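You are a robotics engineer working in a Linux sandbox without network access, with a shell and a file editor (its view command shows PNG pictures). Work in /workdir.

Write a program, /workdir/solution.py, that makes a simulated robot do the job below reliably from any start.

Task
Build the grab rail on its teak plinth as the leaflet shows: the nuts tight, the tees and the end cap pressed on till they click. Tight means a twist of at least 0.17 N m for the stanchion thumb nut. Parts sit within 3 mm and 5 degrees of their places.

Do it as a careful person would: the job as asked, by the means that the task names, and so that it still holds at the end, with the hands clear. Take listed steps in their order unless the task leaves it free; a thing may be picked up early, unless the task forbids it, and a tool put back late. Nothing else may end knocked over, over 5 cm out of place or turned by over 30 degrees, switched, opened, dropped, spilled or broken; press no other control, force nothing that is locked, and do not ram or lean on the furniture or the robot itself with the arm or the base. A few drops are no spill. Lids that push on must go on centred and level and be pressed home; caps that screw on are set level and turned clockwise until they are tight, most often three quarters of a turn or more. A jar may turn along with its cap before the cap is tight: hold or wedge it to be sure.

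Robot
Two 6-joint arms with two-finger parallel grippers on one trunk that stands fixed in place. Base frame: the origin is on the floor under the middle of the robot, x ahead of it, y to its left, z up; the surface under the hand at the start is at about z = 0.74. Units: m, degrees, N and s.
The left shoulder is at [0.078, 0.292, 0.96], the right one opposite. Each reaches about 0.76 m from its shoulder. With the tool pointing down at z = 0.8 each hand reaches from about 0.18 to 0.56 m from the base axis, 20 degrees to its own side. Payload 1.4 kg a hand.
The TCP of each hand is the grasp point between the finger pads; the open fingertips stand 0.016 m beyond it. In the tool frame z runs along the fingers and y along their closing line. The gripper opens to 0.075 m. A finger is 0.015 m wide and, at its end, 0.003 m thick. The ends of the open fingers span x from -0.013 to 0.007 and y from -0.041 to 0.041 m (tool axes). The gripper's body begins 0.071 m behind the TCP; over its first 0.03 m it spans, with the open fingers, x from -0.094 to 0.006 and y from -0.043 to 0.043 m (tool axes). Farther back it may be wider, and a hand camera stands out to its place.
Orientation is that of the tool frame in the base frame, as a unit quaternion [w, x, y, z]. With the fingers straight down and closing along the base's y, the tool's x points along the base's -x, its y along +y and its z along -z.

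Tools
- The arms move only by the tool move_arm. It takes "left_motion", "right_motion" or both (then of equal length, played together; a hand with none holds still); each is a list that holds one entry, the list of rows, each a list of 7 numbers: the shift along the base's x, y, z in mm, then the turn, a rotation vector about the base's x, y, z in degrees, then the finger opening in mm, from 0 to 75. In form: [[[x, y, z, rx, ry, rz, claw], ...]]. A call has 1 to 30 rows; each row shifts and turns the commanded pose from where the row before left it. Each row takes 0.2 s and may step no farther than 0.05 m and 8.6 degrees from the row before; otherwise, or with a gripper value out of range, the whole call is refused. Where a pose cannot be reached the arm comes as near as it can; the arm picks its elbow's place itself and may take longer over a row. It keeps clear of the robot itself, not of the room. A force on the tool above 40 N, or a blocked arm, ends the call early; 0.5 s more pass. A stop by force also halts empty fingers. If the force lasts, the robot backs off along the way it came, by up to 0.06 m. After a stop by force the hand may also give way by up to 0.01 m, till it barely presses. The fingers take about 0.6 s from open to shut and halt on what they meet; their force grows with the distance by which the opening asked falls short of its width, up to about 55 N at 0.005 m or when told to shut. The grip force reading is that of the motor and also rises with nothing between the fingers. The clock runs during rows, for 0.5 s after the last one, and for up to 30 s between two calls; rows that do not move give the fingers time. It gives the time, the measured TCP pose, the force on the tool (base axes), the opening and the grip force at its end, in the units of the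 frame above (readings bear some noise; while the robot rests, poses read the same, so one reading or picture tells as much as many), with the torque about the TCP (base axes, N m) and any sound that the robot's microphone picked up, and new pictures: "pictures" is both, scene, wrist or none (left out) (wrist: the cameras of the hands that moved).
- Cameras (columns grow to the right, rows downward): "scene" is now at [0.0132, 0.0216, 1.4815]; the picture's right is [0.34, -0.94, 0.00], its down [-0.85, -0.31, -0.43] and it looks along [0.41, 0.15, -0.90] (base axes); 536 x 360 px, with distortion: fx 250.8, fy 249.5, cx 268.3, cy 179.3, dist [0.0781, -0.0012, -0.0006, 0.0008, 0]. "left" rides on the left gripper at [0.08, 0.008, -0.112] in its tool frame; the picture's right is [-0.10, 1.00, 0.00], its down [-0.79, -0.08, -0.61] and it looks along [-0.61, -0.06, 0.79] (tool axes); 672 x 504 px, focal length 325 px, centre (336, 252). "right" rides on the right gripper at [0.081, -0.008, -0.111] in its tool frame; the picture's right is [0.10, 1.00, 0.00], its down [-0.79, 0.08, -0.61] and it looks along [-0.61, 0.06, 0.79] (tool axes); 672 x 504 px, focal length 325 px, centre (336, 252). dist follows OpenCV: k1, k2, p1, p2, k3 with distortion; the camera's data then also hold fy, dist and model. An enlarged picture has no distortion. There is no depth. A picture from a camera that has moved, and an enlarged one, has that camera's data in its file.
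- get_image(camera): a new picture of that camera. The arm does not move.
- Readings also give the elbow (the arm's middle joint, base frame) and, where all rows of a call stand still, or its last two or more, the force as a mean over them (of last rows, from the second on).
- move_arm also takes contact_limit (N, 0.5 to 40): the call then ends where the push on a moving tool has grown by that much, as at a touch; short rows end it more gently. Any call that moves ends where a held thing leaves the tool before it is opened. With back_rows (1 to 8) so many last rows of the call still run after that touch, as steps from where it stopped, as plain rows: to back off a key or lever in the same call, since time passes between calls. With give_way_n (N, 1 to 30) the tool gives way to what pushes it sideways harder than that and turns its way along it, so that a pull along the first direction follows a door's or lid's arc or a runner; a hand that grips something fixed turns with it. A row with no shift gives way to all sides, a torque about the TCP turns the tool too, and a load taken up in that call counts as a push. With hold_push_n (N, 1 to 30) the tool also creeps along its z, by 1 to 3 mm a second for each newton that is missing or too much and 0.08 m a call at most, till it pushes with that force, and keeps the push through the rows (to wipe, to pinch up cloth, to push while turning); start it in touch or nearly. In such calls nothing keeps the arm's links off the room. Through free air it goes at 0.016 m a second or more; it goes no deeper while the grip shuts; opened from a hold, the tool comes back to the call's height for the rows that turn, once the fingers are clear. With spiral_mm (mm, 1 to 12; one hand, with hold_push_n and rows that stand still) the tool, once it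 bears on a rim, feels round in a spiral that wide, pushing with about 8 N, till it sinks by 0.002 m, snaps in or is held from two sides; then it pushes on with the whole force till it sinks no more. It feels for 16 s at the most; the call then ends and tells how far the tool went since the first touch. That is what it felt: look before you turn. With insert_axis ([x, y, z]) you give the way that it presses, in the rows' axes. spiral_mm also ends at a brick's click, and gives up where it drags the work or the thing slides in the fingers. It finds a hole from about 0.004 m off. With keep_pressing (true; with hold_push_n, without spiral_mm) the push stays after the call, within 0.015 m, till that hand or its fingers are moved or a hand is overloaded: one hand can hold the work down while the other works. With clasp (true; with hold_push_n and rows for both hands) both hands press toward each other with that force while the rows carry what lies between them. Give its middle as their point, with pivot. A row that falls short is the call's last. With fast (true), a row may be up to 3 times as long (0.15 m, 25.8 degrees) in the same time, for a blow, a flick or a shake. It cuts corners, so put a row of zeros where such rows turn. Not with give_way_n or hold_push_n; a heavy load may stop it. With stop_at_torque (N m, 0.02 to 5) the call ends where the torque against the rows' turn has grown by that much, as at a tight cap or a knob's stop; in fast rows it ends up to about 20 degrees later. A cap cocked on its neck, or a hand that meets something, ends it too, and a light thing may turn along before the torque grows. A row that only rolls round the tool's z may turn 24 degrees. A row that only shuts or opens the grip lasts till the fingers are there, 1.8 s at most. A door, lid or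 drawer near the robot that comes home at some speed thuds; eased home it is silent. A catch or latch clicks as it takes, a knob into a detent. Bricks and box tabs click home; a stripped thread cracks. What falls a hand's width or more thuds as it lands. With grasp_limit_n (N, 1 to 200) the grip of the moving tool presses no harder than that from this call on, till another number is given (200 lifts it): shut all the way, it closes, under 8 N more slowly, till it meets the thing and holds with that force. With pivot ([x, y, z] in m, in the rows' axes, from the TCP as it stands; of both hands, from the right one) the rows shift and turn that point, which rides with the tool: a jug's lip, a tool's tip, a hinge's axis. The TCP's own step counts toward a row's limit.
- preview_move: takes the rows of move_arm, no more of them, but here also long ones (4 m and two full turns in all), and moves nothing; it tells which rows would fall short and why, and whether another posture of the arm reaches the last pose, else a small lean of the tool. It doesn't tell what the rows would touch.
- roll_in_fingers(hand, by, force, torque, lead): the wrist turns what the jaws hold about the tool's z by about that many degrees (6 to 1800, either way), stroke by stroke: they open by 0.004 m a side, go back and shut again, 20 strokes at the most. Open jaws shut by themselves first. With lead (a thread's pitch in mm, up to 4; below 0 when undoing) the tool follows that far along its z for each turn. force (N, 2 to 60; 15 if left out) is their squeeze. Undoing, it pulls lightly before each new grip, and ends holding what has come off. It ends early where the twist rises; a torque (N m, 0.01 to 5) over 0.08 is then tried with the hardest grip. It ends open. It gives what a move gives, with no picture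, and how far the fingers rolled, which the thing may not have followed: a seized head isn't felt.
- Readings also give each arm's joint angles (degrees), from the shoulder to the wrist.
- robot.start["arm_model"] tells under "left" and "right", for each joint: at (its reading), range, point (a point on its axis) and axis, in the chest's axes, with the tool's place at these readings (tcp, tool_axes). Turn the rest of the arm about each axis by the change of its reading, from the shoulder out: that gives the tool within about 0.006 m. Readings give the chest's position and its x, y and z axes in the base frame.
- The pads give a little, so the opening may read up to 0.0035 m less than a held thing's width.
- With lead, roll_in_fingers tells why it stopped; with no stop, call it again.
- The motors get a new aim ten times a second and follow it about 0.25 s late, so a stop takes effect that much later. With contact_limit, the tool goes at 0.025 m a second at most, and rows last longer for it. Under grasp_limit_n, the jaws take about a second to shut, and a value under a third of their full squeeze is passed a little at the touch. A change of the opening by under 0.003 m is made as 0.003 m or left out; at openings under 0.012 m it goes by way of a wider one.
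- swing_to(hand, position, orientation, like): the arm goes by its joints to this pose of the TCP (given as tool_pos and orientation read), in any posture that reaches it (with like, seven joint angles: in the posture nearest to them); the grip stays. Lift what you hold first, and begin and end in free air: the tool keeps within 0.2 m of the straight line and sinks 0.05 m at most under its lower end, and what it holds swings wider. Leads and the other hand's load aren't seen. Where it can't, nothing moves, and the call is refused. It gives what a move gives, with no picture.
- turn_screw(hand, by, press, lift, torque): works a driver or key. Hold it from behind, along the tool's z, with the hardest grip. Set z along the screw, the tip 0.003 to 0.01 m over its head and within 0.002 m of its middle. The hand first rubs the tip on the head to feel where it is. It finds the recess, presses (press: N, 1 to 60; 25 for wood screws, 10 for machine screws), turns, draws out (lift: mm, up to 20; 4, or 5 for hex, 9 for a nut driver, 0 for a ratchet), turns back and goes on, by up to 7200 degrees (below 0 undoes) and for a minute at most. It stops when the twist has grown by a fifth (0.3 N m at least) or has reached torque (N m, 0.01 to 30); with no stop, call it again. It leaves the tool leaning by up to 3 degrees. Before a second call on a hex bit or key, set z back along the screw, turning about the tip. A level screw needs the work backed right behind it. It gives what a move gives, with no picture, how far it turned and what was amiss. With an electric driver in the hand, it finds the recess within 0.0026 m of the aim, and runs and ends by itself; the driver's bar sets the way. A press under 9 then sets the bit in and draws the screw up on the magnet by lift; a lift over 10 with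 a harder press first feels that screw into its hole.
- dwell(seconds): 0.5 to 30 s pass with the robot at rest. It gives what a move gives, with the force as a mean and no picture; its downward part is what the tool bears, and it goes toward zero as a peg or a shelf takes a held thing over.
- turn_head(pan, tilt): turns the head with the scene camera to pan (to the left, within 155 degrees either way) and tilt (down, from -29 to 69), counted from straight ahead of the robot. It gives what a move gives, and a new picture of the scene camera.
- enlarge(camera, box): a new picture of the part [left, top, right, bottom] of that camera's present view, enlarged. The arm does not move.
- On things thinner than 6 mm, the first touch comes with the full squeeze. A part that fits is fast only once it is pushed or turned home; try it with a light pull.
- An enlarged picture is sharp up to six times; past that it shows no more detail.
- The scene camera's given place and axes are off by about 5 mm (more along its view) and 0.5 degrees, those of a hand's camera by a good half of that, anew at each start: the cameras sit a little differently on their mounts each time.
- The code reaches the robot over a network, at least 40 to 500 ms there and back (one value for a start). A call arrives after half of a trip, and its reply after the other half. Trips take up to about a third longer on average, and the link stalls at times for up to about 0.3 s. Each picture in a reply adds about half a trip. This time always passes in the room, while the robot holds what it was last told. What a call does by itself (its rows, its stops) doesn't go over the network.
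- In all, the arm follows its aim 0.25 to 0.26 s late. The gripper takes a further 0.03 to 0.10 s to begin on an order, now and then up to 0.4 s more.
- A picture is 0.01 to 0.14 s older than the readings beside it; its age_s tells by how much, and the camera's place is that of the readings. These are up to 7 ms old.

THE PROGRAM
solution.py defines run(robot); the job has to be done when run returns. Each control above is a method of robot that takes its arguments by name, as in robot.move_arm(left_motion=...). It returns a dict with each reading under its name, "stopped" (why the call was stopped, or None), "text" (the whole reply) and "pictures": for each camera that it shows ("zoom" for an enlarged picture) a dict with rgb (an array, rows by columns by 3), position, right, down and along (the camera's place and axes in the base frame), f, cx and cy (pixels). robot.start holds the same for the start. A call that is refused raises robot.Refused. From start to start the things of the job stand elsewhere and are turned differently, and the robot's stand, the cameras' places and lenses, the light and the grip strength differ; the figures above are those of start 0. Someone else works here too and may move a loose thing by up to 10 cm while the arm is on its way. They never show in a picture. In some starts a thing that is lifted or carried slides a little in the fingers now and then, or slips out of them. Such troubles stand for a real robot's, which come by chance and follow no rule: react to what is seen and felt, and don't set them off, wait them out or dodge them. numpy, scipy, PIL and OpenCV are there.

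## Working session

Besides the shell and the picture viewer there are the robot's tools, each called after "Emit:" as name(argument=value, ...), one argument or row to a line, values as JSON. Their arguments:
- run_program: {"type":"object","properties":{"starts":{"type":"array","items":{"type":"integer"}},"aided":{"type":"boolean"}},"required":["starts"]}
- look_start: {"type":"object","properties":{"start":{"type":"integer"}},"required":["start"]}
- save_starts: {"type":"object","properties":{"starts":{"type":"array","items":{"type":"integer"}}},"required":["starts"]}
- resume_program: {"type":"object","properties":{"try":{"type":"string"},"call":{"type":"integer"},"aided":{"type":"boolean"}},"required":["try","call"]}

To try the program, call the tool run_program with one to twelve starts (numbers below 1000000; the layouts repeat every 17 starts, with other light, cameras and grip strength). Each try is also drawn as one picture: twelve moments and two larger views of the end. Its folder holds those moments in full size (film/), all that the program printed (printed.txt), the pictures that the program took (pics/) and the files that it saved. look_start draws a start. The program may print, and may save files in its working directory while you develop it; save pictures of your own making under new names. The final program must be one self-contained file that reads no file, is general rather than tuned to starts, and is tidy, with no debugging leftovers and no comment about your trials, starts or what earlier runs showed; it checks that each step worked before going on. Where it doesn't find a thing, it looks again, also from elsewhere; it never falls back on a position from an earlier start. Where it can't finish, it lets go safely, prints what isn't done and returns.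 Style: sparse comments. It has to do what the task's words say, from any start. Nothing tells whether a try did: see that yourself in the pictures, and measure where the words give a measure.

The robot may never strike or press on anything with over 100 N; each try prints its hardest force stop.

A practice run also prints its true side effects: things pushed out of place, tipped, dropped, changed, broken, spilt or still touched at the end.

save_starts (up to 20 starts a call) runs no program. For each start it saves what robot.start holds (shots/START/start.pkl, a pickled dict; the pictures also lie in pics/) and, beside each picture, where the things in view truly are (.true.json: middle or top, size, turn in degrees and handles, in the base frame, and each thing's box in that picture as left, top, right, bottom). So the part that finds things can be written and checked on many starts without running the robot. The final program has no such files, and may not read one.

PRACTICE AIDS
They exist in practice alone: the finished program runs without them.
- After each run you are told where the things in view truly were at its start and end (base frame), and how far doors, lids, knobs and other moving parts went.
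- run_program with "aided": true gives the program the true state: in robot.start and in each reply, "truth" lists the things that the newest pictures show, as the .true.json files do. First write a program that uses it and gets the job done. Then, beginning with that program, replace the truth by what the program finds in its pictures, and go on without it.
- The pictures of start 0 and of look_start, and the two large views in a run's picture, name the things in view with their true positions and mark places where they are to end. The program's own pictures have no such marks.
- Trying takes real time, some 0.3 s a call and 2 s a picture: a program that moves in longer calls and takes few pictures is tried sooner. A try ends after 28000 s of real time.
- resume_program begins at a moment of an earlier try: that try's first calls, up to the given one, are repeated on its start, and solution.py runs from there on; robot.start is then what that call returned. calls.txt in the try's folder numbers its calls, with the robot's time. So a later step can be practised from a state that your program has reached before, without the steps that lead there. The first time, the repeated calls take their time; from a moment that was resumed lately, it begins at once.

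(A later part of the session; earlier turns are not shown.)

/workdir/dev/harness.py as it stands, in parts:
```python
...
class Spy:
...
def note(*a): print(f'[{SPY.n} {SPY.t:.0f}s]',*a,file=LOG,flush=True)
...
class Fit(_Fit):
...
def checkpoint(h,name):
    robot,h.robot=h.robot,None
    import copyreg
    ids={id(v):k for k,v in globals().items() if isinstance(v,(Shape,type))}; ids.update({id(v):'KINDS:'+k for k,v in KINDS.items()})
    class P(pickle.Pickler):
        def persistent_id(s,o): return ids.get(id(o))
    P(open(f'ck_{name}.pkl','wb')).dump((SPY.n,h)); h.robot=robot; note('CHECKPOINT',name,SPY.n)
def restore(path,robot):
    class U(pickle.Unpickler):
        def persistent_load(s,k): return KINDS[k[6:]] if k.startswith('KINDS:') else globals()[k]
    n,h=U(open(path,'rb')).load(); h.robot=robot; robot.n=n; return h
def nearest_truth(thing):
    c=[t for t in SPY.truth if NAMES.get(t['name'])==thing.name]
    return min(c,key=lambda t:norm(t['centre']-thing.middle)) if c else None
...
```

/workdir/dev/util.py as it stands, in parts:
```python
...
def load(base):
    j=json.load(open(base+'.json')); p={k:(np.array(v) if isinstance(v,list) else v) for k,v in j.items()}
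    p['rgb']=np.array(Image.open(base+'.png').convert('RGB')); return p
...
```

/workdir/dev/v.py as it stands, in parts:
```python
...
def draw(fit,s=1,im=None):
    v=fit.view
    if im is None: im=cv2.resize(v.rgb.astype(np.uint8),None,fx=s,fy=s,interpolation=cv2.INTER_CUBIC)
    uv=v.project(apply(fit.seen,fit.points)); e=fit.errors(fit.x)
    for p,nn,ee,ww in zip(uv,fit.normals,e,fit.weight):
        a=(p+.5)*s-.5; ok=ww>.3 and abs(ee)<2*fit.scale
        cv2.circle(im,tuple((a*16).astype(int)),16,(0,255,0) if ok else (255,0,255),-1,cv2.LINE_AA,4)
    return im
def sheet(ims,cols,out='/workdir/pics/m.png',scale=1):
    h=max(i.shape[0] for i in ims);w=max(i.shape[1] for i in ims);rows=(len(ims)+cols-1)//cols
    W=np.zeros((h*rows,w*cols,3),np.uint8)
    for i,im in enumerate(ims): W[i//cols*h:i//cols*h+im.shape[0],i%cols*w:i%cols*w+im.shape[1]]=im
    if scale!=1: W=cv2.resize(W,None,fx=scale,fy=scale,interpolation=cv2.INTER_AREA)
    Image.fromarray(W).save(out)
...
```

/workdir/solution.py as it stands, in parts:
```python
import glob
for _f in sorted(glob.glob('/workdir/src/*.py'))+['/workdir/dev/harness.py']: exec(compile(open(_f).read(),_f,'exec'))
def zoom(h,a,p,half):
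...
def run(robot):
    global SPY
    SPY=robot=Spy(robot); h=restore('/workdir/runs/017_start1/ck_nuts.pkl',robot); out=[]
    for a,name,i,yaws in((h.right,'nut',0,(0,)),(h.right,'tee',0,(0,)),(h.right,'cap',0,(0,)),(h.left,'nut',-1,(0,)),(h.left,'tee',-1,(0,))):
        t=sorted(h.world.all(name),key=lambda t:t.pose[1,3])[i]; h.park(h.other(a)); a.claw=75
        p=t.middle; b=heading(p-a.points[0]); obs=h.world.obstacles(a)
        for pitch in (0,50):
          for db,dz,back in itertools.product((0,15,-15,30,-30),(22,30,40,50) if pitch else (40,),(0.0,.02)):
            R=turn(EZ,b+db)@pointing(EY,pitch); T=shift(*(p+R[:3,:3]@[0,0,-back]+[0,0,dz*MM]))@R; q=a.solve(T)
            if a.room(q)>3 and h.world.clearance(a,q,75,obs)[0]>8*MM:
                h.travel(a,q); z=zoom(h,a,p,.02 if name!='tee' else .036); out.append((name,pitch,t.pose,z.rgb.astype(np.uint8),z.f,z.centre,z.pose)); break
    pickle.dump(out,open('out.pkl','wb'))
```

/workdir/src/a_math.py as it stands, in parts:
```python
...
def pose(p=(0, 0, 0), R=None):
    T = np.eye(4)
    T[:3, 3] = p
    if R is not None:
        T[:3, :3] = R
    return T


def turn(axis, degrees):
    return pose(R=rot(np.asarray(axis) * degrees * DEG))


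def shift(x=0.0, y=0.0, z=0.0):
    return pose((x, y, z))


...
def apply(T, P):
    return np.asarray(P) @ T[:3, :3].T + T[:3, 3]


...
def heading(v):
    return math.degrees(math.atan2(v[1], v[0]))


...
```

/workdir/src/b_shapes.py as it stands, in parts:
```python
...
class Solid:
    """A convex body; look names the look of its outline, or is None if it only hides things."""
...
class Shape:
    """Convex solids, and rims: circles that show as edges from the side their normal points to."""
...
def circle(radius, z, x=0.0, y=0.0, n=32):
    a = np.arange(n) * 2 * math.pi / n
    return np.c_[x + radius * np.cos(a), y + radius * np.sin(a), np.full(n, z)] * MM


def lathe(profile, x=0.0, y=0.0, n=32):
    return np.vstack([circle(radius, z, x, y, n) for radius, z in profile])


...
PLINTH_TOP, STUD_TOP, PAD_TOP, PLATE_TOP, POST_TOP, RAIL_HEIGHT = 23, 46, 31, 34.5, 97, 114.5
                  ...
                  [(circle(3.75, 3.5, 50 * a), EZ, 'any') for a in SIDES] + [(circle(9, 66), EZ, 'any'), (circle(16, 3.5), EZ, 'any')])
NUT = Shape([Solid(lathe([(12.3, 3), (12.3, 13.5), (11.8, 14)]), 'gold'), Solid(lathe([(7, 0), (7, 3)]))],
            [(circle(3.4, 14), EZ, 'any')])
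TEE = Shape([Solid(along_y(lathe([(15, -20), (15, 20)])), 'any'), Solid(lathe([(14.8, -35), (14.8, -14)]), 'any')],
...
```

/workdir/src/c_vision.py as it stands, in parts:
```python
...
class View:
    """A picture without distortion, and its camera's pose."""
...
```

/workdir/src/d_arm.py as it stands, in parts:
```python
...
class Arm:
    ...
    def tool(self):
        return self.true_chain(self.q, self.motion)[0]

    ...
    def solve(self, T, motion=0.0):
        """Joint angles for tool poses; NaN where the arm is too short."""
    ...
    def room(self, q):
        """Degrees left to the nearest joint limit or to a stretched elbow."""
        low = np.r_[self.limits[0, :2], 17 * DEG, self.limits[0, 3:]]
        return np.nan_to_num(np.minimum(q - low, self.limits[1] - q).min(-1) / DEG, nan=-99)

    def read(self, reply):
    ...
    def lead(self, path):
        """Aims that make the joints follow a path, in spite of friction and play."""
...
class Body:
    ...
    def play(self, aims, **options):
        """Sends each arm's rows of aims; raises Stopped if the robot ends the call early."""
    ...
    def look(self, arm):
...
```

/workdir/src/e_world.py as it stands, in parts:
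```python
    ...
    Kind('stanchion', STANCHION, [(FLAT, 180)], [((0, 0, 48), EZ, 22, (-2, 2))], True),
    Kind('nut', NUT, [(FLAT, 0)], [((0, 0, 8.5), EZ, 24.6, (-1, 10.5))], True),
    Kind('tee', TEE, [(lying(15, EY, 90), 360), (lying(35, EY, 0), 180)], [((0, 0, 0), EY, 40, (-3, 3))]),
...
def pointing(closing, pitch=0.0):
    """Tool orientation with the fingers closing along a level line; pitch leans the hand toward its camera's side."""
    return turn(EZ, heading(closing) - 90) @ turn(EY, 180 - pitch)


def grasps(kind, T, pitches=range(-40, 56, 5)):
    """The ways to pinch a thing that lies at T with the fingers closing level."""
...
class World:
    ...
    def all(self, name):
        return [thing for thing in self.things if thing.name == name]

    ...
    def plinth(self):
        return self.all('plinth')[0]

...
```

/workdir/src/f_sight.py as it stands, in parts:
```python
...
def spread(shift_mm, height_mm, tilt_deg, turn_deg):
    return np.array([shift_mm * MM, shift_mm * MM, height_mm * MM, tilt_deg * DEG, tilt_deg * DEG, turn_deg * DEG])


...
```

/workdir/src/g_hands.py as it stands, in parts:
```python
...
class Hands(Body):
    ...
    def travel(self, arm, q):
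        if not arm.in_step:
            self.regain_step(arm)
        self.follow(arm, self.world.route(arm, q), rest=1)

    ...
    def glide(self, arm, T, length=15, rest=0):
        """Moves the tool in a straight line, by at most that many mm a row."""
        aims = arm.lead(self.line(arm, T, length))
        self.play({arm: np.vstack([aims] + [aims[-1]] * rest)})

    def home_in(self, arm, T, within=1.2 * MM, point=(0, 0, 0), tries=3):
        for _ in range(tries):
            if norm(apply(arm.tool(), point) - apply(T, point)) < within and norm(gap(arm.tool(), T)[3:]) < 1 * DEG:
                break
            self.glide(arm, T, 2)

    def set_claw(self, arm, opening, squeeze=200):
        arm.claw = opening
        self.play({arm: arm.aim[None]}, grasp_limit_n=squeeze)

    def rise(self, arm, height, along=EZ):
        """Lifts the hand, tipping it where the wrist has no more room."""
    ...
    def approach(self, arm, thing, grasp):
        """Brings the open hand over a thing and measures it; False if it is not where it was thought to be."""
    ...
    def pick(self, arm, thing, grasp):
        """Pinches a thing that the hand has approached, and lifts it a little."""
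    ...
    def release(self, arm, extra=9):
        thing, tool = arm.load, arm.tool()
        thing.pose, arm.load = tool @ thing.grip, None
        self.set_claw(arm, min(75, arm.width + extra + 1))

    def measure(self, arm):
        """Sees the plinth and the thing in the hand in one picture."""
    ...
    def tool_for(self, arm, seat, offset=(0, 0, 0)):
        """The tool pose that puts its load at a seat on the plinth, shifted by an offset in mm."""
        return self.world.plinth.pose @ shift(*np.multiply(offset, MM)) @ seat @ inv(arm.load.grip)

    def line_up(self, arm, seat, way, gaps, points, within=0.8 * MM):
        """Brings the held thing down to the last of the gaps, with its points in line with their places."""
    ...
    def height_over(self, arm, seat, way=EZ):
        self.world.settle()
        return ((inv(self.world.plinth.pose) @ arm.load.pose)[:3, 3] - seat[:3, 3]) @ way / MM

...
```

```bash
cd /workdir; cat > dev/zo.py <<'E'
exec(open('/workdir/dev/v.py').read())
O=pickle.load(open('/workdir/runs/020_start1/out.pkl','rb'))
def mk(o):
    v=View.__new__(View); v.rgb=o[3].astype(np.float32); v.f,v.centre,v.pose=o[4:]; v.size=np.array(v.rgb.shape[1::-1]); return v
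if __name__=='__main__':
    print([(o[0],o[1],o[3].shape,round(o[4])) for o in O])
    sheet([o[3] for o in O],4,scale=.6)
E
python3 dev/zo.py
```

```text
[('nut', 50, (504, 672, 3), 1900), ('tee', 0, (504, 672, 3), 1130), ('tee', 50, (504, 672, 3), 936), ('cap', 0, (504, 672, 3), 2062), ('cap', 50, (504, 672, 3), 1668), ('nut', 0, (504, 672, 3), 2122), ('nut', 50, (504, 672, 3), 1744), ('tee', 50, (504, 672, 3), 989)]
```

View /workdir/pics/m.png

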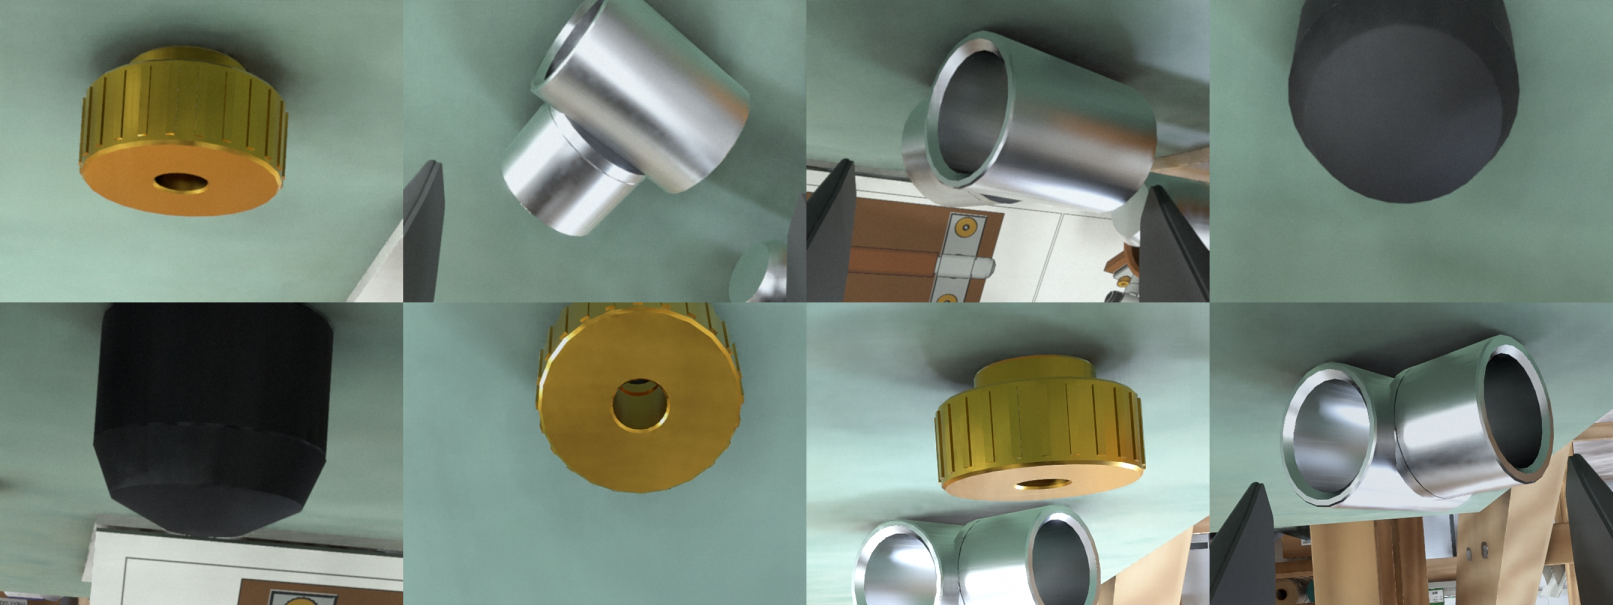

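```bash
cd /workdir; cat > dev/zo2.py <<'E'
exec(open('/workdir/dev/zo.py').read().split("if __name__")[0])
from scipy.optimize import minimize
def nut(r,zb,ch,rb,rh): return Shape([Solid(lathe([(r,zb),(r,14-ch),(r-ch,14)],n=48),'any'),Solid(lathe([(rb,0),(rb,zb)],n=48),'any')],[(circle(rh,14),EZ,'any')])
ims=[]
for zb in (3,4,5):
  for i in (0,5,6):
    o=O[i]; v=mk(o); sh=nut(12.2,zb,.6,7,3.3)
    best=None
    for dx,dy in itertools.product((-6,-3,0,3,6),repeat=2):
        f=Fit(v,shift(dx*MM,dy*MM)@o[2],[(sh,FLAT)],spread(8,6,.5,1e-3),(3,2,1,.5,.3,.2))
        if best is None or f.count>best.count: best=f
    print(zb,i,round(best.share,2),(best.pose[:3,3]-o[2][:3,3])/MM); ims.append(draw(best))
sheet(ims,3,scale=.75)
E
python3 dev/zo2.py
```

```text
3 0 0.63 [-6.13 -2.78 -0.11]
3 5 0.25 [-10.17   4.17   9.42]
3 6 0.59 [-12.59   3.1   -0.32]
4 0 0.71 [-8.75 -2.97  0.62]
4 5 0.26 [-10.17   4.17   8.43]
4 6 0.72 [-12.6    3.1   -0.32]
5 0 0.68 [-14.11  -2.92   2.38]
5 5 0.26 [-10.19   4.18   7.46]
5 6 0.61 [-14.71   2.72  -0.16]
```

View /workdir/pics/m.png

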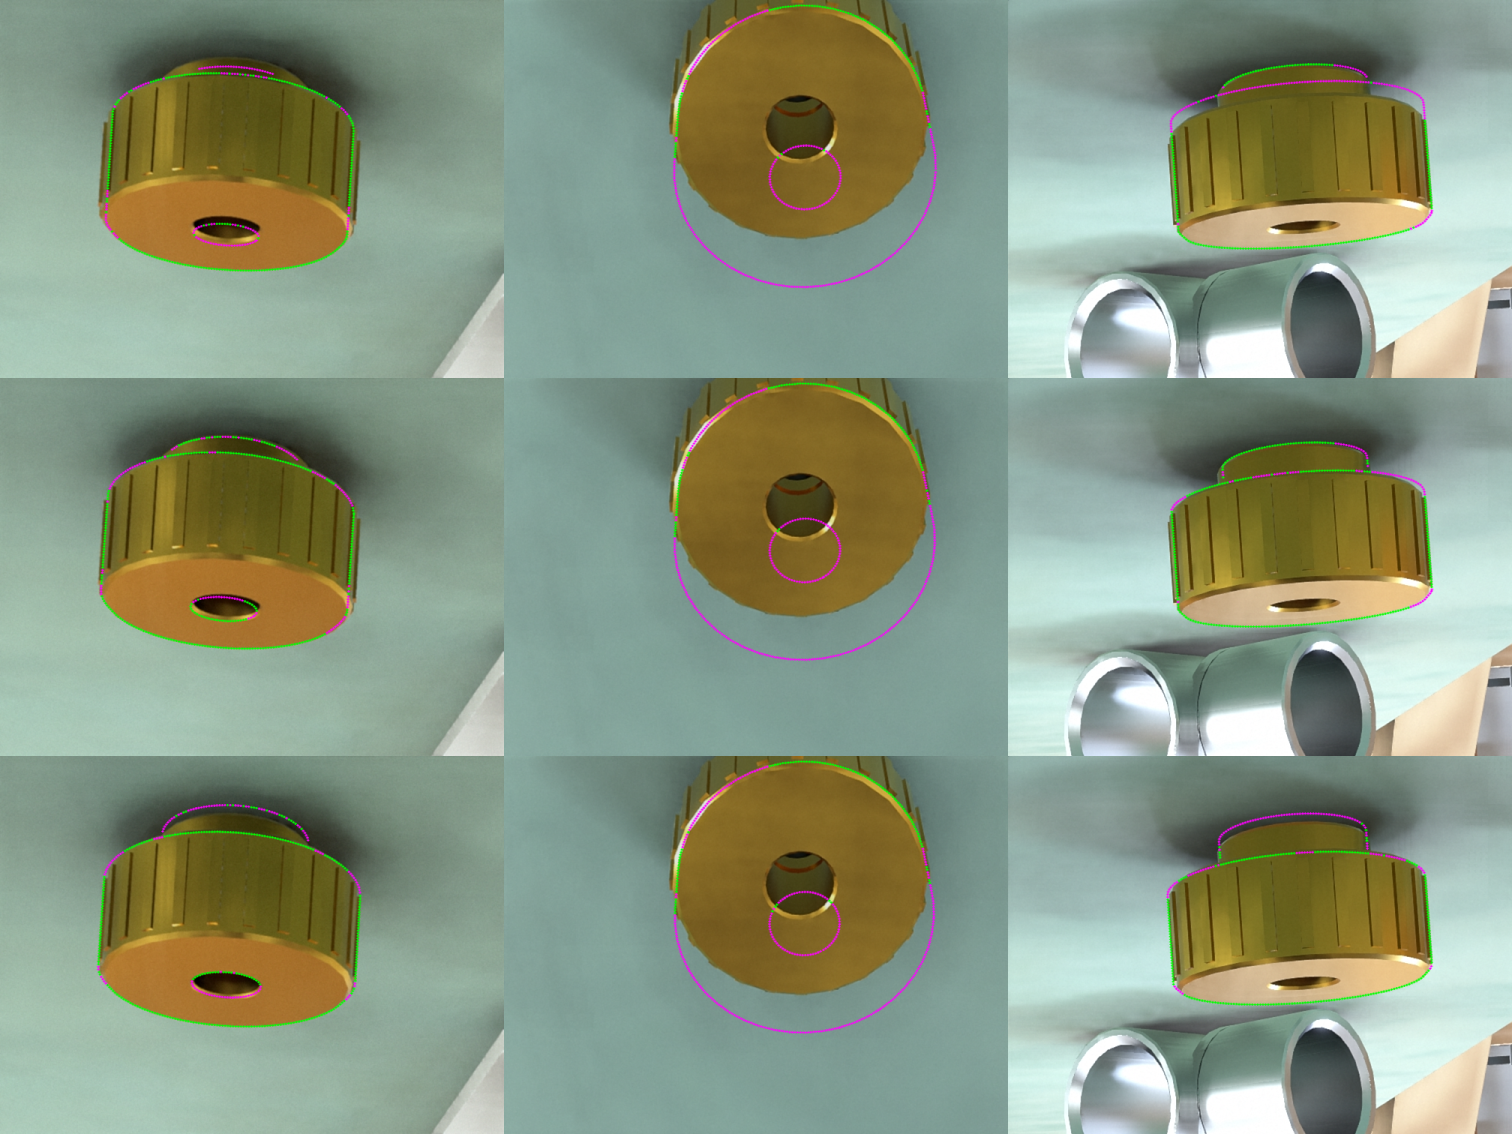

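```bash
cd /workdir; python3 - <<'E'
p='src/b_shapes.py'; s=open(p).read()
s=s.replace("""NUT = Shape([Solid(lathe([(12.3, 3), (12.3, 13.5), (11.8, 14)]), 'gold'), Solid(lathe([(7, 0), (7, 3)]))],
            [(circle(3.4, 14), EZ, 'any')])""","""NUT = Shape([Solid(lathe([(11.4, 4), (12.1, 4.7), (12.1, 13.3), (11.4, 14)]), 'gold'), Solid(lathe([(7, 0), (7, 4)]))],
            [(circle(3.2, 14), EZ, 'any')])""")
open(p,'w').write(s)
p='src/e_world.py'; s=open(p).read()
s=s.replace("[((0, 0, 8.5), EZ, 24.6, (-1, 10.5))]","[((0, 0, 9), EZ, 24.4, (0, 10))]")
open(p,'w').write(s)
E
cat > dev/p2.py <<'E'
import glob
for _f in sorted(glob.glob('/workdir/src/*.py'))+['/workdir/dev/harness.py']: exec(compile(open(_f).read(),_f,'exec'))
def tr(h,thing,tag):
    t=nearest_truth(thing); P=nearest_truth(h.world.plinth); note(tag,t and (t['centre'],t['yaw'],t['tilt'],{k:v for k,v in t.items() if k not in('name','centre','yaw','tilt','size','box','foot_top_z')}),P and (P['centre'],P['yaw']))
def run(robot):
    global SPY
    SPY=robot=Spy(robot); h=restore('/workdir/runs/017_start1/ck_nuts.pkl',robot)
    a=h.left; seat=shift(.05,.1,PLATE_TOP*MM); P=h.world.plinth.pose
    thing=max(h.world.all('nut'),key=lambda t:t.pose[1,3])
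    def plan():
        best=None
        for g in grasps(thing.kind,thing.pose,[0]):
            q=a.solve(thing.pose@g.tool)
            if a.room(q)>5 and (best is None or abs(q[5])<best[0]): best=(abs(q[5]),g)
        return best[1]
    g=plan(); h.approach(a,thing,g); g=plan(); h.pick(a,thing,g); note('held',gap(inv(g.tool),thing.grip)/np.repeat([MM,DEG],3),a.width)
    T=h.tool_for(a,seat); seat=seat@turn(EZ,55-heading(-T[:3,0]))
    h.travel(a,a.solve(h.tool_for(a,seat,(0,0,35)))); h.measure(a)
    h.line_up(a,seat,EZ,(21,15),np.zeros((1,3)))
    checkpoint(h,'over')
    for z in (10,7,4):
        h.glide(a,h.tool_for(a,seat,(0,0,z)),2,rest=1); r=h.height_over(a,seat); h.measure(a); note('DOWN',z,r,h.height_over(a,seat),a.force); tr(h,thing,'nut')
    checkpoint(h,'on')
    for k in range(1,5):
        h.glide(a,h.tool_for(a,seat@turn(EZ,-28*k),(0,0,4)),2,rest=1); h.measure(a); note('TURN',k,h.height_over(a,seat),a.force,a.torque*100); tr(h,thing,'nut')
    checkpoint(h,'turned')
    for z in (10,14,18):
        h.glide(a,h.tool_for(a,seat@turn(EZ,-28*k),(0,0,z)),2,rest=1); r=h.height_over(a,seat); h.measure(a); note('UP',z,r,h.height_over(a,seat),a.force); tr(h,thing,'nut')
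E
cp dev/p2.py solution.py
```

```text
(no output)
```

Emit:
resume_program(
  try="017_start1",
  call=137,
  aided=true,
)

```text
start 1: the program ran to its end; ended at 275 s after 46 calls; force stops 0; side effects: wj rail nut0 is still touched; picture: runs/021_start1/film.png
truly, at the start (base frame, m): teak plinth middle [0.355, 0.025, 0.763], turned -90.0 degrees; stanchion pad middle [0.345, 0.222, 0.744], turned -91.0 degrees; rail stanchion middle [0.341, 0.292, 0.773], turned -84.0 degrees; stanchion pad middle [0.324, -0.204, 0.744], turned -103.0 degrees; rail stanchion middle [0.338, -0.282, 0.773], turned -93.0 degrees; leather grip middle [0.532, 0.015, 0.769], turned 176.0 degrees; grab rail tube middle [0.475, 0.027, 0.764], turned 176.0 degrees; tee fitting middle [0.57, 0.338, 0.755], turned 41.0 degrees; tee fitting middle [0.445, -0.162, 0.755], turned -105.0 degrees; stanchion thumb nut middle [0.445, 0.344, 0.747], turned -58.0 degrees; stanchion thumb nut middle [0.653, 0.214, 0.747], turned -174.0 degrees; stanchion thumb nut middle [0.565, -0.311, 0.747], turned 158.0 degrees; stanchion thumb nut middle [0.548, -0.124, 0.747], turned -65.0 degrees; rail end cap middle [0.442, -0.264, 0.753], turned 65.0 degrees; tube rest middle [0.504, 0.017, 0.755], turned -94.0 degrees; teal vinyl pleat middle [0.29, -0.418, 0.756], turned 0.0 degrees
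truly, at the end (base frame, m): teak plinth middle [0.355, 0.025, 0.763], turned -90.0 degrees; stanchion pad middle [0.354, 0.125, 0.767], turned -90.0 degrees; rail stanchion middle [0.355, 0.125, 0.804], turned -90.0 degrees; stanchion pad middle [0.354, -0.075, 0.767], turned -90.0 degrees; rail stanchion middle [0.356, -0.074, 0.804], turned -90.0 degrees; leather grip middle [0.532, 0.015, 0.769], turned 176.0 degrees; grab rail tube middle [0.475, 0.027, 0.764], turned 176.0 degrees; tee fitting middle [0.445, -0.162, 0.755], turned -105.0 degrees; stanchion thumb nut middle [0.405, 0.125, 0.788], turned -129.0 degrees; stanchion thumb nut middle [0.565, -0.311, 0.747], turned 158.0 degrees; stanchion thumb nut middle [0.548, -0.124, 0.747], turned -65.0 degrees; rail end cap middle [0.442, -0.264, 0.753], turned 65.0 degrees; tube rest middle [0.504, 0.017, 0.755], turned -94.0 degrees; grab rail leaflet middle [0.693, -0.063, 0.873], turned -90.0 degrees; blue vinyl bolster middle [0.375, -0.418, 0.759], turned 0.0 degrees; teal vinyl pleat middle [0.29, -0.418, 0.756], turned 0.0 degrees
```

```bash
cd /workdir; grep -v "   fit" runs/021_start1/notes.txt | cut -c1-230
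```

```text
[149 230s] held [-1.8  0.3 -0.3 -0.2 -0.3  0.2] 23.5
[151 233s] TRUTH left nut rel [ 0.3 -0.1 -3. ] plinth [-8.3 -0.1  2.9] yaw 54
[153 236s] TRUTH left nut rel [-0.7 -0.  -2.5] plinth [-7.5  1.1  2.4] yaw 55
[155 238s] TRUTH left nut rel [-1.  -0.1 -2.2] plinth [-8.2  1.5  2.1] yaw 55
[155 238s] line_up 0 [-0.4  0.7 14.7] [-0.3  0.2 -0. ]
[157 240s] TRUTH left nut rel [-0.8 -0.8 -1.8] plinth [-8.3  1.5  2.3] yaw 55
[157 240s] line_up 1 [-1.3  1.  14.1] [-0.7 -0.1 -0. ]
[159 242s] TRUTH left nut rel [-1.3 -1.  -1.2] plinth [-8.3  1.5  2.5] yaw 55
[159 242s] line_up 2 [ 1.2  1.8 14.7] [-0.  -0.1  0.1]
[161 244s] TRUTH left nut rel [-0.6 -1.5 -1.3] plinth [-9.3 -0.1  2.7] yaw 55
[161 244s] line_up 3 [ 0.5  1.4 13.7] [-0.  -0.1 -0. ]
[163 246s] TRUTH left nut rel [-0.1 -1.4 -1.3] plinth [-9.4  0.   2.8] yaw 55
[163 246s] line_up 4 [-0.   0.6 13.6] [-0.1 -0.1  0. ]
[163 246s] CHECKPOINT over 163
[165 248s] TRUTH left nut rel [-0.  -0.6 -1.2] plinth [-9.4  0.1  2.3] yaw 55
[165 248s] DOWN 10 12.148156168823448 12.827131546324171 [-0.1  0.3  0.6]
[165 248s] nut ([0.406, 0.124, 0.793], -15.0, 1, {}) ([0.355, 0.025, 0.763], -90.0)
[167 251s] TRUTH left nut rel [-0.7 -0.8 -1.5] plinth [-8.3  1.4  2.1] yaw 55
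[167 251s] DOWN 7 7.450852586681517 7.463099076597674 [ 0.4 -0.4  3.1]
[167 251s] nut ([0.405, 0.125, 0.788], -15.0, 0, {}) ([0.355, 0.025, 0.763], -90.0)
[169 253s] TRUTH left nut rel [-0.8 -0.7 -1.4] plinth [-8.3  1.9  1.8] yaw 55
[169 253s] DOWN 4 7.276055654065056 7.45303512300563 [-0.7 -0.4  5.1]
[169 253s] nut ([0.405, 0.125, 0.788], -16.0, 0, {}) ([0.355, 0.025, 0.763], -90.0)
[169 253s] CHECKPOINT on 169
[171 256s] TRUTH left nut rel [-1.  -0.9 -1.7] plinth [-9.8  0.7  2. ] yaw 27
[171 256s] TURN 1 7.206749977513777 [-3.4  2.4  2.1] [18.  8.  9.]
[171 256s] nut ([0.405, 0.125, 0.788], -43.0, 0, {}) ([0.355, 0.025, 0.763], -90.0)
[173 259s] TRUTH left nut rel [-1.8  0.  -1.1] plinth [-10.1   0.5   2.3] yaw -2
[173 259s] TURN 2 7.953172422669214 [-7.4  4.1  2.1] [-11.  -7.   5.]
[173 259s] nut ([0.405, 0.125, 0.788], -72.0, 0, {}) ([0.355, 0.025, 0.763], -90.0)
[175 262s] TRUTH left nut rel [-2.5  1.7  0.4] plinth [-9.4  0.6  1.7] yaw -29
[175 262s] TURN 3 9.414578820432146 [-2.3  2.1  1.9] [-2. -4.  6.]
[175 262s] nut ([0.405, 0.125, 0.788], -100.0, 0, {}) ([0.355, 0.025, 0.763], -90.0)
[177 265s] TRUTH left nut rel [ 0.8 -1.6 -5.9] plinth [-9.2  0.7  2.5] yaw -57
[177 265s] TURN 4 3.0683270721113263 [ 3.2 -0.9  2.5] [-15.   5.   5.]
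[177 265s] nut ([0.405, 0.125, 0.788], -128.0, 0, {}) ([0.355, 0.025, 0.763], -90.0)
[177 265s] CHECKPOINT turned 177
[179 267s] TRUTH left nut rel [ 0.2 -1.4 -5.8] plinth [-9.   2.8  3.3] yaw -57
[179 267s] UP 10 4.204673912282159 3.141821115377724 [ 4.4 -3.2 -2.3]
[179 267s] nut ([0.405, 0.125, 0.788], -129.0, 0, {}) ([0.355, 0.025, 0.763], -90.0)
[181 270s] TRUTH left nut rel [ 0.  -1.3 -5.4] plinth [-8.3  3.   3.7] yaw -57
[181 270s] UP 14 4.032791103835226 3.352904992180522 [-1.  -0.8 -6.9]
[181 270s] nut ([0.405, 0.125, 0.788], -129.0, 0, {}) ([0.355, 0.025, 0.763], -90.0)
[183 274s] TRUTH left nut rel [ 0.  -1.3 -5.3] plinth [-8.3  3.1  3.9] yaw -57
[183 274s] UP 18 3.711719336200708 3.4626868570819256 [ 0.  -1.6 -9.6]
[183 274s] nut ([0.405, 0.125, 0.788], -129.0, 0, {}) ([0.355, 0.025, 0.763], -90.0)
```

```bash
cd /workdir; cat > dev/p4.py <<'E'
import glob
for _f in sorted(glob.glob('/workdir/src/*.py'))+['/workdir/dev/harness.py']: exec(compile(open(_f).read(),_f,'exec'))
def tr(h,thing,tag):
    t=nearest_truth(thing); P=nearest_truth(h.world.plinth); note(tag,t and (t['centre'],t['yaw'],t['tilt']),P and (P['centre'],P['yaw']))
def run(robot):
    global SPY
    SPY=robot=Spy(robot); h=restore('/workdir/runs/021_start1/ck_on.pkl',robot)
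    a=h.left; nut=a.load; h.release(a); nut.seat=shift(.05,.1,.041); h.rise(a,22*MM); h.measure(a); tr(h,nut,'released')
    h.set_claw(a,0)
    R=pointing(EY,15); tip=np.array([6,0,16.5])*MM
    def at(angle,z,r=7.5):
        p=apply(h.world.plinth.pose,np.array([50+r*math.cos(angle),100+r*math.sin(angle),z])*MM)
        return shift(*(p-R[:3,:3]@tip))@R
    h.glide(a,at(0,61),4,rest=1); h.measure(a); h.home_in(a,at(0,59)); checkpoint(h,'crank')
    top=55
    h.glide(a,at(0,top-5),2,rest=1); note('press',apply(inv(h.world.plinth.pose)@a.tool(),tip)/MM,a.force)
    for k in range(9):
        n=15; path=a.solve(np.array([at(-2*math.pi*(i+1)/n,top-6) for i in range(n)]))
        h.play({a:a.lead(path)}); h.look(a); p=apply(inv(h.world.plinth.pose)@a.tool(),tip)/MM; note('orbit',k,p,a.force); tr(h,nut,'nut')
        top=max(48.5,top-.9)
    h.rise(a,25*MM); h.measure(a); tr(h,nut,'end'); checkpoint(h,'spun')
E
cp dev/p4.py solution.py
```

```text
(no output)
```

Emit:
resume_program(
  try="021_start1",
  call=32,
  aided=true,
)

```text
start 1: the program crashed; ended at 72 s after 3 calls; force stops 0; side effects: none; picture: runs/022_start1/film.png
truly, at the start (base frame, m): teak plinth middle [0.355, 0.025, 0.763], turned -90.0 degrees; stanchion pad middle [0.345, 0.222, 0.744], turned -91.0 degrees; rail stanchion middle [0.341, 0.292, 0.773], turned -84.0 degrees; stanchion pad middle [0.324, -0.204, 0.744], turned -103.0 degrees; rail stanchion middle [0.338, -0.282, 0.773], turned -93.0 degrees; leather grip middle [0.532, 0.015, 0.769], turned 176.0 degrees; grab rail tube middle [0.475, 0.027, 0.764], turned 176.0 degrees; tee fitting middle [0.57, 0.338, 0.755], turned 41.0 degrees; tee fitting middle [0.445, -0.162, 0.755], turned -105.0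 degrees; stanchion thumb nut middle [0.445, 0.344, 0.747], turned -58.0 degrees; stanchion thumb nut middle [0.653, 0.214, 0.747], turned -174.0 degrees; stanchion thumb nut middle [0.565, -0.311, 0.747], turned 158.0 degrees; stanchion thumb nut middle [0.548, -0.124, 0.747], turned -65.0 degrees; rail end cap middle [0.442, -0.264, 0.753], turned 65.0 degrees; tube rest middle [0.504, 0.017, 0.755], turned -94.0 degrees; teal vinyl pleat middle [0.29, -0.418, 0.756], turned 0.0 degrees
truly, at the end (base frame, m): teak plinth middle [0.355, 0.025, 0.763], turned -90.0 degrees; stanchion pad middle [0.345, 0.222, 0.744], turned -91.0 degrees; rail stanchion middle [0.344, 0.305, 0.773], turned -85.0 degrees; stanchion pad middle [0.324, -0.204, 0.744], turned -103.0 degrees; rail stanchion middle [0.338, -0.282, 0.773], turned -93.0 degrees; leather grip middle [0.532, 0.015, 0.769], turned 176.0 degrees; grab rail tube middle [0.475, 0.027, 0.764], turned 176.0 degrees; tee fitting middle [0.57, 0.338, 0.755], turned 41.0 degrees; tee fitting middle [0.445, -0.162, 0.755], turned -105.0 degrees; stanchion thumb nut middle [0.445, 0.344, 0.747], turned -58.0 degrees; stanchion thumb nut middle [0.653, 0.214, 0.747], turned -174.0 degrees; stanchion thumb nut middle [0.565, -0.311, 0.747], turned 158.0 degrees; stanchion thumb nut middle [0.548, -0.124, 0.747], turned -65.0 degrees; rail end cap middle [0.442, -0.264, 0.753], turned 65.0 degrees; tube rest middle [0.504, 0.017, 0.755], turned -94.0 degrees; blue vinyl bolster middle [0.375, -0.418, 0.759], turned 0.0 degrees
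Traceback (most recent call last):
  File "solution.py", line 8, in run
    a=h.left; nut=a.load; h.release(a); nut.seat=shift(.05,.1,.041); h.rise(a,22*MM); h.measure(a); tr(h,nut,'released')
                                                                                      ~~~~~~~~~^^^
  File "/workdir/dev/harness.py", line 63, in _m
    v=_measure(h,arm); P=nearest_truth(h.world.plinth)
  File "/workdir/src/g_hands.py", line 192, in measure
    raise Missing('the plinth is not where it was')
<run_path>.Missing: the plinth is not where it was
```

```bash
cd /workdir; head -3 runs/021_start1/calls.txt; tail -2 runs/021_start1/calls.txt; grep -v "   fit" runs/022_start1/notes.txt | cut -c1-230
```

```text
1 3.5 s move_arm
2 4.7 s swing_to
3 8.3 s move_arm
182 273.9 s move_arm
183 274.2 s get_image
```

Emit:
resume_program(
  try="021_start1",
  call=169,
  aided=true,
)

```text
start 1: the program ran to its end; ended at 308 s after 28 calls; force stops 0; side effects: none; picture: runs/023_start1/film.png
truly, at the start (base frame, m): teak plinth middle [0.355, 0.025, 0.763], turned -90.0 degrees; stanchion pad middle [0.345, 0.222, 0.744], turned -91.0 degrees; rail stanchion middle [0.341, 0.292, 0.773], turned -84.0 degrees; stanchion pad middle [0.324, -0.204, 0.744], turned -103.0 degrees; rail stanchion middle [0.338, -0.282, 0.773], turned -93.0 degrees; leather grip middle [0.532, 0.015, 0.769], turned 176.0 degrees; grab rail tube middle [0.475, 0.027, 0.764], turned 176.0 degrees; tee fitting middle [0.57, 0.338, 0.755], turned 41.0 degrees; tee fitting middle [0.445, -0.162, 0.755], turned -105.0 degrees; stanchion thumb nut middle [0.445, 0.344, 0.747], turned -58.0 degrees; stanchion thumb nut middle [0.653, 0.214, 0.747], turned -174.0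 degrees; stanchion thumb nut middle [0.565, -0.311, 0.747], turned 158.0 degrees; stanchion thumb nut middle [0.548, -0.124, 0.747], turned -65.0 degrees; rail end cap middle [0.442, -0.264, 0.753], turned 65.0 degrees; tube rest middle [0.504, 0.017, 0.755], turned -94.0 degrees; teal vinyl pleat middle [0.29, -0.418, 0.756], turned 0.0 degrees
truly, at the end (base frame, m): teak plinth middle [0.355, 0.025, 0.763], turned -90.0 degrees; stanchion pad middle [0.354, 0.125, 0.767], turned -90.0 degrees; rail stanchion middle [0.355, 0.125, 0.804], turned -90.0 degrees; stanchion pad middle [0.354, -0.075, 0.767], turned -90.0 degrees; rail stanchion middle [0.356, -0.074, 0.804], turned -90.0 degrees; leather grip middle [0.532, 0.015, 0.769], turned 176.0 degrees; grab rail tube middle [0.475, 0.027, 0.764], turned 176.0 degrees; tee fitting middle [0.57, 0.338, 0.755], turned 41.0 degrees; tee fitting middle [0.445, -0.162, 0.755], turned -105.0 degrees; stanchion thumb nut middle [0.405, 0.125, 0.788], turned -16.0 degrees; stanchion thumb nut middle [0.653, 0.214, 0.747], turned -174.0 degrees; stanchion thumb nut middle [0.565, -0.311, 0.747], turned 158.0 degrees; stanchion thumb nut middle [0.548, -0.124, 0.747], turned -65.0 degrees; rail end cap middle [0.442, -0.264, 0.753], turned 65.0 degrees; tube rest middle [0.504, 0.017, 0.755], turned -94.0 degrees; grab rail leaflet middle [0.693, -0.063, 0.873], turned -90.0 degrees
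```

```bash
cd /workdir; grep -v "   fit" runs/023_start1/notes.txt | cut -c1-230
```

```text
[172 256s] released ([0.405, 0.125, 0.788], -16.0, 0) ([0.355, 0.025, 0.763], -90.0)
[176 264s] CHECKPOINT crank 176
[177 266s] press [ 57.1 100.7  54.7] [0.6 0.  5.1]
[179 270s] orbit 0 [54.9 99.6 54.2] [-4.4  2.6  4. ]
[179 270s] nut ([0.405, 0.125, 0.788], -16.0, 0) ([0.355, 0.025, 0.763], -90.0)
[181 274s] orbit 1 [54.8 99.3 54.2] [-4.7  3.   3.1]
[181 274s] nut ([0.405, 0.125, 0.788], -16.0, 0) ([0.355, 0.025, 0.763], -90.0)
[183 278s] orbit 2 [55.  99.1 54.2] [-4.8  2.6  4.3]
[183 278s] nut ([0.405, 0.125, 0.788], -16.0, 0) ([0.355, 0.025, 0.763], -90.0)
[185 283s] orbit 3 [55.1 99.3 53.9] [-4.7  2.8  5.6]
[185 283s] nut ([0.405, 0.125, 0.788], -16.0, 0) ([0.355, 0.025, 0.763], -90.0)
[187 287s] orbit 4 [55.6 98.6 54.2] [-2.9  2.1  5.9]
[187 287s] nut ([0.405, 0.125, 0.788], -16.0, 0) ([0.355, 0.025, 0.763], -90.0)
[189 292s] orbit 5 [55.5 98.9 54. ] [-5.1  2.1  5.4]
[189 292s] nut ([0.405, 0.125, 0.788], -16.0, 0) ([0.355, 0.025, 0.763], -90.0)
[191 296s] orbit 6 [55.7 98.9 53.9] [-3.7  2.3  6.3]
[191 296s] nut ([0.405, 0.125, 0.788], -16.0, 0) ([0.355, 0.025, 0.763], -90.0)
[193 301s] orbit 7 [55.5 99.  53.9] [-4.3  2.9  6.6]
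[193 301s] nut ([0.405, 0.125, 0.788], -16.0, 0) ([0.355, 0.025, 0.763], -90.0)
[195 305s] orbit 8 [55.7 98.5 53.8] [-3.1  2.3  7.3]
[195 305s] nut ([0.405, 0.125, 0.788], -16.0, 0) ([0.355, 0.025, 0.763], -90.0)
[197 307s] end ([0.405, 0.125, 0.788], -16.0, 0) ([0.355, 0.025, 0.763], -90.0)
[197 307s] CHECKPOINT spun 197
```

```bash
cd /workdir; cat > dev/p4.py <<'E'
import glob
for _f in sorted(glob.glob('/workdir/src/*.py'))+['/workdir/dev/harness.py']: exec(compile(open(_f).read(),_f,'exec'))
def tr(h,thing,tag):
    t=nearest_truth(thing); P=nearest_truth(h.world.plinth); note(tag,t and (t['centre'],t['yaw'],t['tilt']),P and (P['centre'],P['yaw']))
def run(robot):
    global SPY
    SPY=robot=Spy(robot); h=restore('/workdir/runs/023_start1/ck_crank.pkl',robot)
    a=h.left; nut=[t for t in h.world.all('nut') if t.seat is not None][0]
    R=pointing(EY,15); tip=np.array([6,0,16.5])*MM
    def at(angle,z,r=9):
        p=apply(h.world.plinth.pose,np.array([50+r*math.cos(angle),100+r*math.sin(angle),z])*MM)
        return shift(*(p-R[:3,:3]@tip))@R
    top=55; ang=0
    for press in (6,12,18,26):
      h.glide(a,at(ang,top-press),2,rest=1); note('press',press,apply(inv(h.world.plinth.pose)@a.tool(),tip)/MM,a.force)
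      for k in range(3):
        n=6; path=a.solve(np.array([at(ang-2*math.pi/3*(i+1)/n,top-press) for i in range(n)])); ang-=2*math.pi/3
        h.play({a:a.lead(path)}); h.look(a); p=apply(inv(h.world.plinth.pose)@a.tool(),tip)/MM; note('orbit',k,p,a.force); tr(h,nut,'nut')
    h.rise(a,25*MM); h.measure(a); tr(h,nut,'end'); checkpoint(h,'spun')
E
cp dev/p4.py solution.py
```

```text
(no output)
```

Emit:
resume_program(
  try="023_start1",
  call=176,
  aided=true,
)

```text
start 1: the program ran to its end; ended at 309 s after 30 calls; force stops 0; side effects: none; picture: runs/024_start1/film.png
truly, at the start (base frame, m): teak plinth middle [0.355, 0.025, 0.763], turned -90.0 degrees; stanchion pad middle [0.345, 0.222, 0.744], turned -91.0 degrees; rail stanchion middle [0.341, 0.292, 0.773], turned -84.0 degrees; stanchion pad middle [0.324, -0.204, 0.744], turned -103.0 degrees; rail stanchion middle [0.338, -0.282, 0.773], turned -93.0 degrees; leather grip middle [0.532, 0.015, 0.769], turned 176.0 degrees; grab rail tube middle [0.475, 0.027, 0.764], turned 176.0 degrees; tee fitting middle [0.57, 0.338, 0.755], turned 41.0 degrees; tee fitting middle [0.445, -0.162, 0.755], turned -105.0 degrees; stanchion thumb nut middle [0.445, 0.344, 0.747], turned -58.0 degrees; stanchion thumb nut middle [0.653, 0.214, 0.747], turned -174.0 degrees; stanchion thumb nut middle [0.565, -0.311, 0.747], turned 158.0 degrees; stanchion thumb nut middle [0.548, -0.124, 0.747], turned -65.0 degrees; rail end cap middle [0.442, -0.264, 0.753], turned 65.0 degrees; tube rest middle [0.504, 0.017, 0.755], turned -94.0 degrees; teal vinyl pleat middle [0.29, -0.418, 0.756], turned 0.0 degrees
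truly, at the end (base frame, m): teak plinth middle [0.355, 0.025, 0.763], turned -90.0 degrees; stanchion pad middle [0.354, 0.125, 0.767], turned -90.0 degrees; rail stanchion middle [0.355, 0.125, 0.804], turned -90.0 degrees; stanchion pad middle [0.354, -0.075, 0.767], turned -90.0 degrees; rail stanchion middle [0.356, -0.074, 0.804], turned -90.0 degrees; leather grip middle [0.532, 0.015, 0.769], turned 176.0 degrees; grab rail tube middle [0.475, 0.027, 0.764], turned 176.0 degrees; tee fitting middle [0.57, 0.338, 0.755], turned 41.0 degrees; tee fitting middle [0.445, -0.162, 0.755], turned -105.0 degrees; stanchion thumb nut middle [0.405, 0.125, 0.788], turned -16.0 degrees; stanchion thumb nut middle [0.653, 0.214, 0.747], turned -174.0 degrees; stanchion thumb nut middle [0.565, -0.311, 0.747], turned 158.0 degrees; stanchion thumb nut middle [0.548, -0.124, 0.747], turned -65.0 degrees; rail end cap middle [0.442, -0.264, 0.753], turned 65.0 degrees; tube rest middle [0.504, 0.017, 0.755], turned -94.0 degrees; grab rail leaflet middle [0.693, -0.063, 0.873], turned -90.0 degrees
```

```bash
cd /workdir; grep -v "   fit" runs/024_start1/notes.txt | cut -c1-230
```

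```text
[177 266s] press 6 [ 57.6 100.8  54.6] [-0.6  0.6  4.3]
[179 268s] orbit 0 [56.9 93.9 54.9] [ 5.8 -1.8  1.9]
[179 268s] nut ([0.405, 0.125, 0.788], -16.0, 0) ([0.355, 0.025, 0.763], -90.0)
[181 271s] orbit 1 [ 51.3 101.6  53.7] [-5.6  1.2  2.4]
[181 271s] nut ([0.405, 0.125, 0.788], -16.0, 0) ([0.355, 0.025, 0.763], -90.0)
[183 273s] orbit 2 [ 51.4 100.8  53.6] [-5.9  2.4  4.1]
[183 273s] nut ([0.405, 0.125, 0.788], -16.0, 0) ([0.355, 0.025, 0.763], -90.0)
[184 276s] press 12 [ 52.4 102.5  53.4] [-4.4  0.5  8.3]
[186 278s] orbit 0 [50.1 97.9 53.8] [ 3.6 -0.2  5.7]
[186 278s] nut ([0.405, 0.125, 0.788], -16.0, 0) ([0.355, 0.025, 0.763], -90.0)
[188 281s] orbit 1 [ 51.3 102.1  53.2] [-3.5  0.   4.8]
[188 281s] nut ([0.405, 0.125, 0.788], -16.0, 0) ([0.355, 0.025, 0.763], -90.0)
[190 284s] orbit 2 [ 51.5 100.2  53.2] [-7.5  4.5  6.8]
[190 284s] nut ([0.405, 0.125, 0.788], -16.0, 0) ([0.355, 0.025, 0.763], -90.0)
[191 287s] press 18 [ 52.3 102.5  53.1] [-1.8 -1.1 13.3]
[193 289s] orbit 0 [50.  98.  53.3] [1.7 1.  9.5]
[193 289s] nut ([0.405, 0.125, 0.788], -16.0, 0) ([0.355, 0.025, 0.763], -90.0)
[195 292s] orbit 1 [ 51.4 101.8  52.7] [-6.6  2.   8.7]
[195 292s] nut ([0.405, 0.125, 0.788], -16.0, 0) ([0.355, 0.025, 0.763], -90.0)
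[197 295s] orbit 2 [ 51.3 100.6  52.8] [-6.2  3.6  9.8]
[197 295s] nut ([0.405, 0.125, 0.788], -16.0, 0) ([0.355, 0.025, 0.763], -90.0)
[198 299s] press 26 [ 51.2 100.5  52.5] [-4.9  1.8 17. ]
[200 301s] orbit 0 [50.  98.  52.7] [ 1.7  1.3 13.2]
[200 301s] nut ([0.405, 0.125, 0.788], -16.0, 0) ([0.355, 0.025, 0.763], -90.0)
[202 304s] orbit 1 [ 51.4 101.8  51.9] [-6.7  1.5 12.8]
[202 304s] nut ([0.405, 0.125, 0.788], -16.0, 0) ([0.355, 0.025, 0.763], -90.0)
[204 306s] orbit 2 [ 51.4 100.3  52.1] [-6.1  3.3 14.4]
[204 306s] nut ([0.405, 0.125, 0.788], -16.0, 0) ([0.355, 0.025, 0.763], -90.0)
[206 308s] end ([0.405, 0.125, 0.788], -16.0, 0) ([0.355, 0.025, 0.763], -90.0)
[206 308s] CHECKPOINT spun 206
```

```bash
cd /workdir; cat > dev/p5.py <<'E'
import glob
for _f in sorted(glob.glob('/workdir/src/*.py'))+['/workdir/dev/harness.py']: exec(compile(open(_f).read(),_f,'exec'))
def tr(h,thing):
    t=nearest_truth(thing); P=nearest_truth(h.world.plinth); return t and (t['centre'][2],t['yaw']),P and (P['centre'],P['yaw'])
def run(robot):
    global SPY
    SPY=robot=Spy(robot); h=restore('/workdir/runs/021_start1/ck_on.pkl',robot)
    a=h.left; nut=a.load; note(a.limits/DEG,apply(inv(a.home),a.points)/MM)
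    h.release(a); nut.seat=shift(.05,.1,.041); z=41; total=0
    def at(yaw): return h.world.plinth.pose@shift(.05,.1,(z+9)*MM)@turn(EZ,yaw)@pointing(EY)@shift(0,0,-10*MM)
    def arc(y0,y1,step): return a.lead(a.solve(np.array([at(y) for y in np.linspace(y0,y1,math.ceil(abs(y1-y0)/step)+1)[1:]])))
    h.glide(a,at(55),3)
    for k in range(26):
        e=gap(at(55),a.tool())[:3]/MM
        h.set_claw(a,0); w=a.width; t0=a.torque[2]
        try: h.play({a:arc(55,-60,8)},stop_at_torque=0.3); stop=False
        except Stopped: stop=True
        y=heading(-a.tool()[:3,0]); total+=55-y
        note(k,'err',e,'w',w,'total %.0f'%total,a.force,t0,a.torque[2],'J6 %.2f'%((a.aim-a.q)[5]/DEG),tr(h,nut))
        if stop: break
        z=max(34.5,41-total/360); nut.seat=shift(.05,.1,z*MM)
        h.set_claw(a,32); h.play({a:arc(-60,55,8)})
        if k%4==3: h.measure(a)
    checkpoint(h,'tight')
E
cp dev/p5.py solution.py
```

```text
(no output)
```

Emit:
resume_program(
  try="021_start1",
  call=169,
  aided=true,
)

```text
start 1: the program ran to its end; ended at 523 s after 101 calls; force stops 0; side effects: none; picture: runs/025_start1/film.png
truly, at the start (base frame, m): teak plinth middle [0.355, 0.025, 0.763], turned -90.0 degrees; stanchion pad middle [0.345, 0.222, 0.744], turned -91.0 degrees; rail stanchion middle [0.341, 0.292, 0.773], turned -84.0 degrees; stanchion pad middle [0.324, -0.204, 0.744], turned -103.0 degrees; rail stanchion middle [0.338, -0.282, 0.773], turned -93.0 degrees; leather grip middle [0.532, 0.015, 0.769], turned 176.0 degrees; grab rail tube middle [0.475, 0.027, 0.764], turned 176.0 degrees; tee fitting middle [0.57, 0.338, 0.755], turned 41.0 degrees; tee fitting middle [0.445, -0.162, 0.755], turned -105.0 degrees;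 stanchion thumb nut middle [0.445, 0.344, 0.747], turned -58.0 degrees; stanchion thumb nut middle [0.653, 0.214, 0.747], turned -174.0 degrees; stanchion thumb nut middle [0.565, -0.311, 0.747], turned 158.0 degrees; stanchion thumb nut middle [0.548, -0.124, 0.747], turned -65.0 degrees; rail end cap middle [0.442, -0.264, 0.753], turned 65.0 degrees; tube rest middle [0.504, 0.017, 0.755], turned -94.0 degrees; teal vinyl pleat middle [0.29, -0.418, 0.756], turned 0.0 degrees
truly, at the end (base frame, m): teak plinth middle [0.355, 0.025, 0.763], turned -90.0 degrees; stanchion pad middle [0.354, 0.125, 0.767], turned -89.0 degrees; rail stanchion middle [0.354, 0.125, 0.804], turned -89.0 degrees; stanchion pad middle [0.354, -0.075, 0.767], turned -90.0 degrees; rail stanchion middle [0.356, -0.075, 0.804], turned -90.0 degrees; leather grip middle [0.532, 0.015, 0.769], turned 176.0 degrees; grab rail tube middle [0.475, 0.027, 0.764], turned 176.0 degrees; tee fitting middle [0.57, 0.338, 0.755], turned 41.0 degrees; tee fitting middle [0.445, -0.162, 0.755], turned -105.0 degrees; stanchion thumb nut middle [0.405, 0.124, 0.782], turned -176.0 degrees; stanchion thumb nut middle [0.653, 0.214, 0.747], turned -174.0 degrees; stanchion thumb nut middle [0.565, -0.311, 0.747], turned 158.0 degrees; stanchion thumb nut middle [0.548, -0.124, 0.747], turned -65.0 degrees; rail end cap middle [0.442, -0.264, 0.753], turned 65.0 degrees; tube rest middle [0.504, 0.017, 0.755], turned -94.0 degrees; grab rail leaflet middle [0.693, -0.063, 0.873], turned -90.0 degrees
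```

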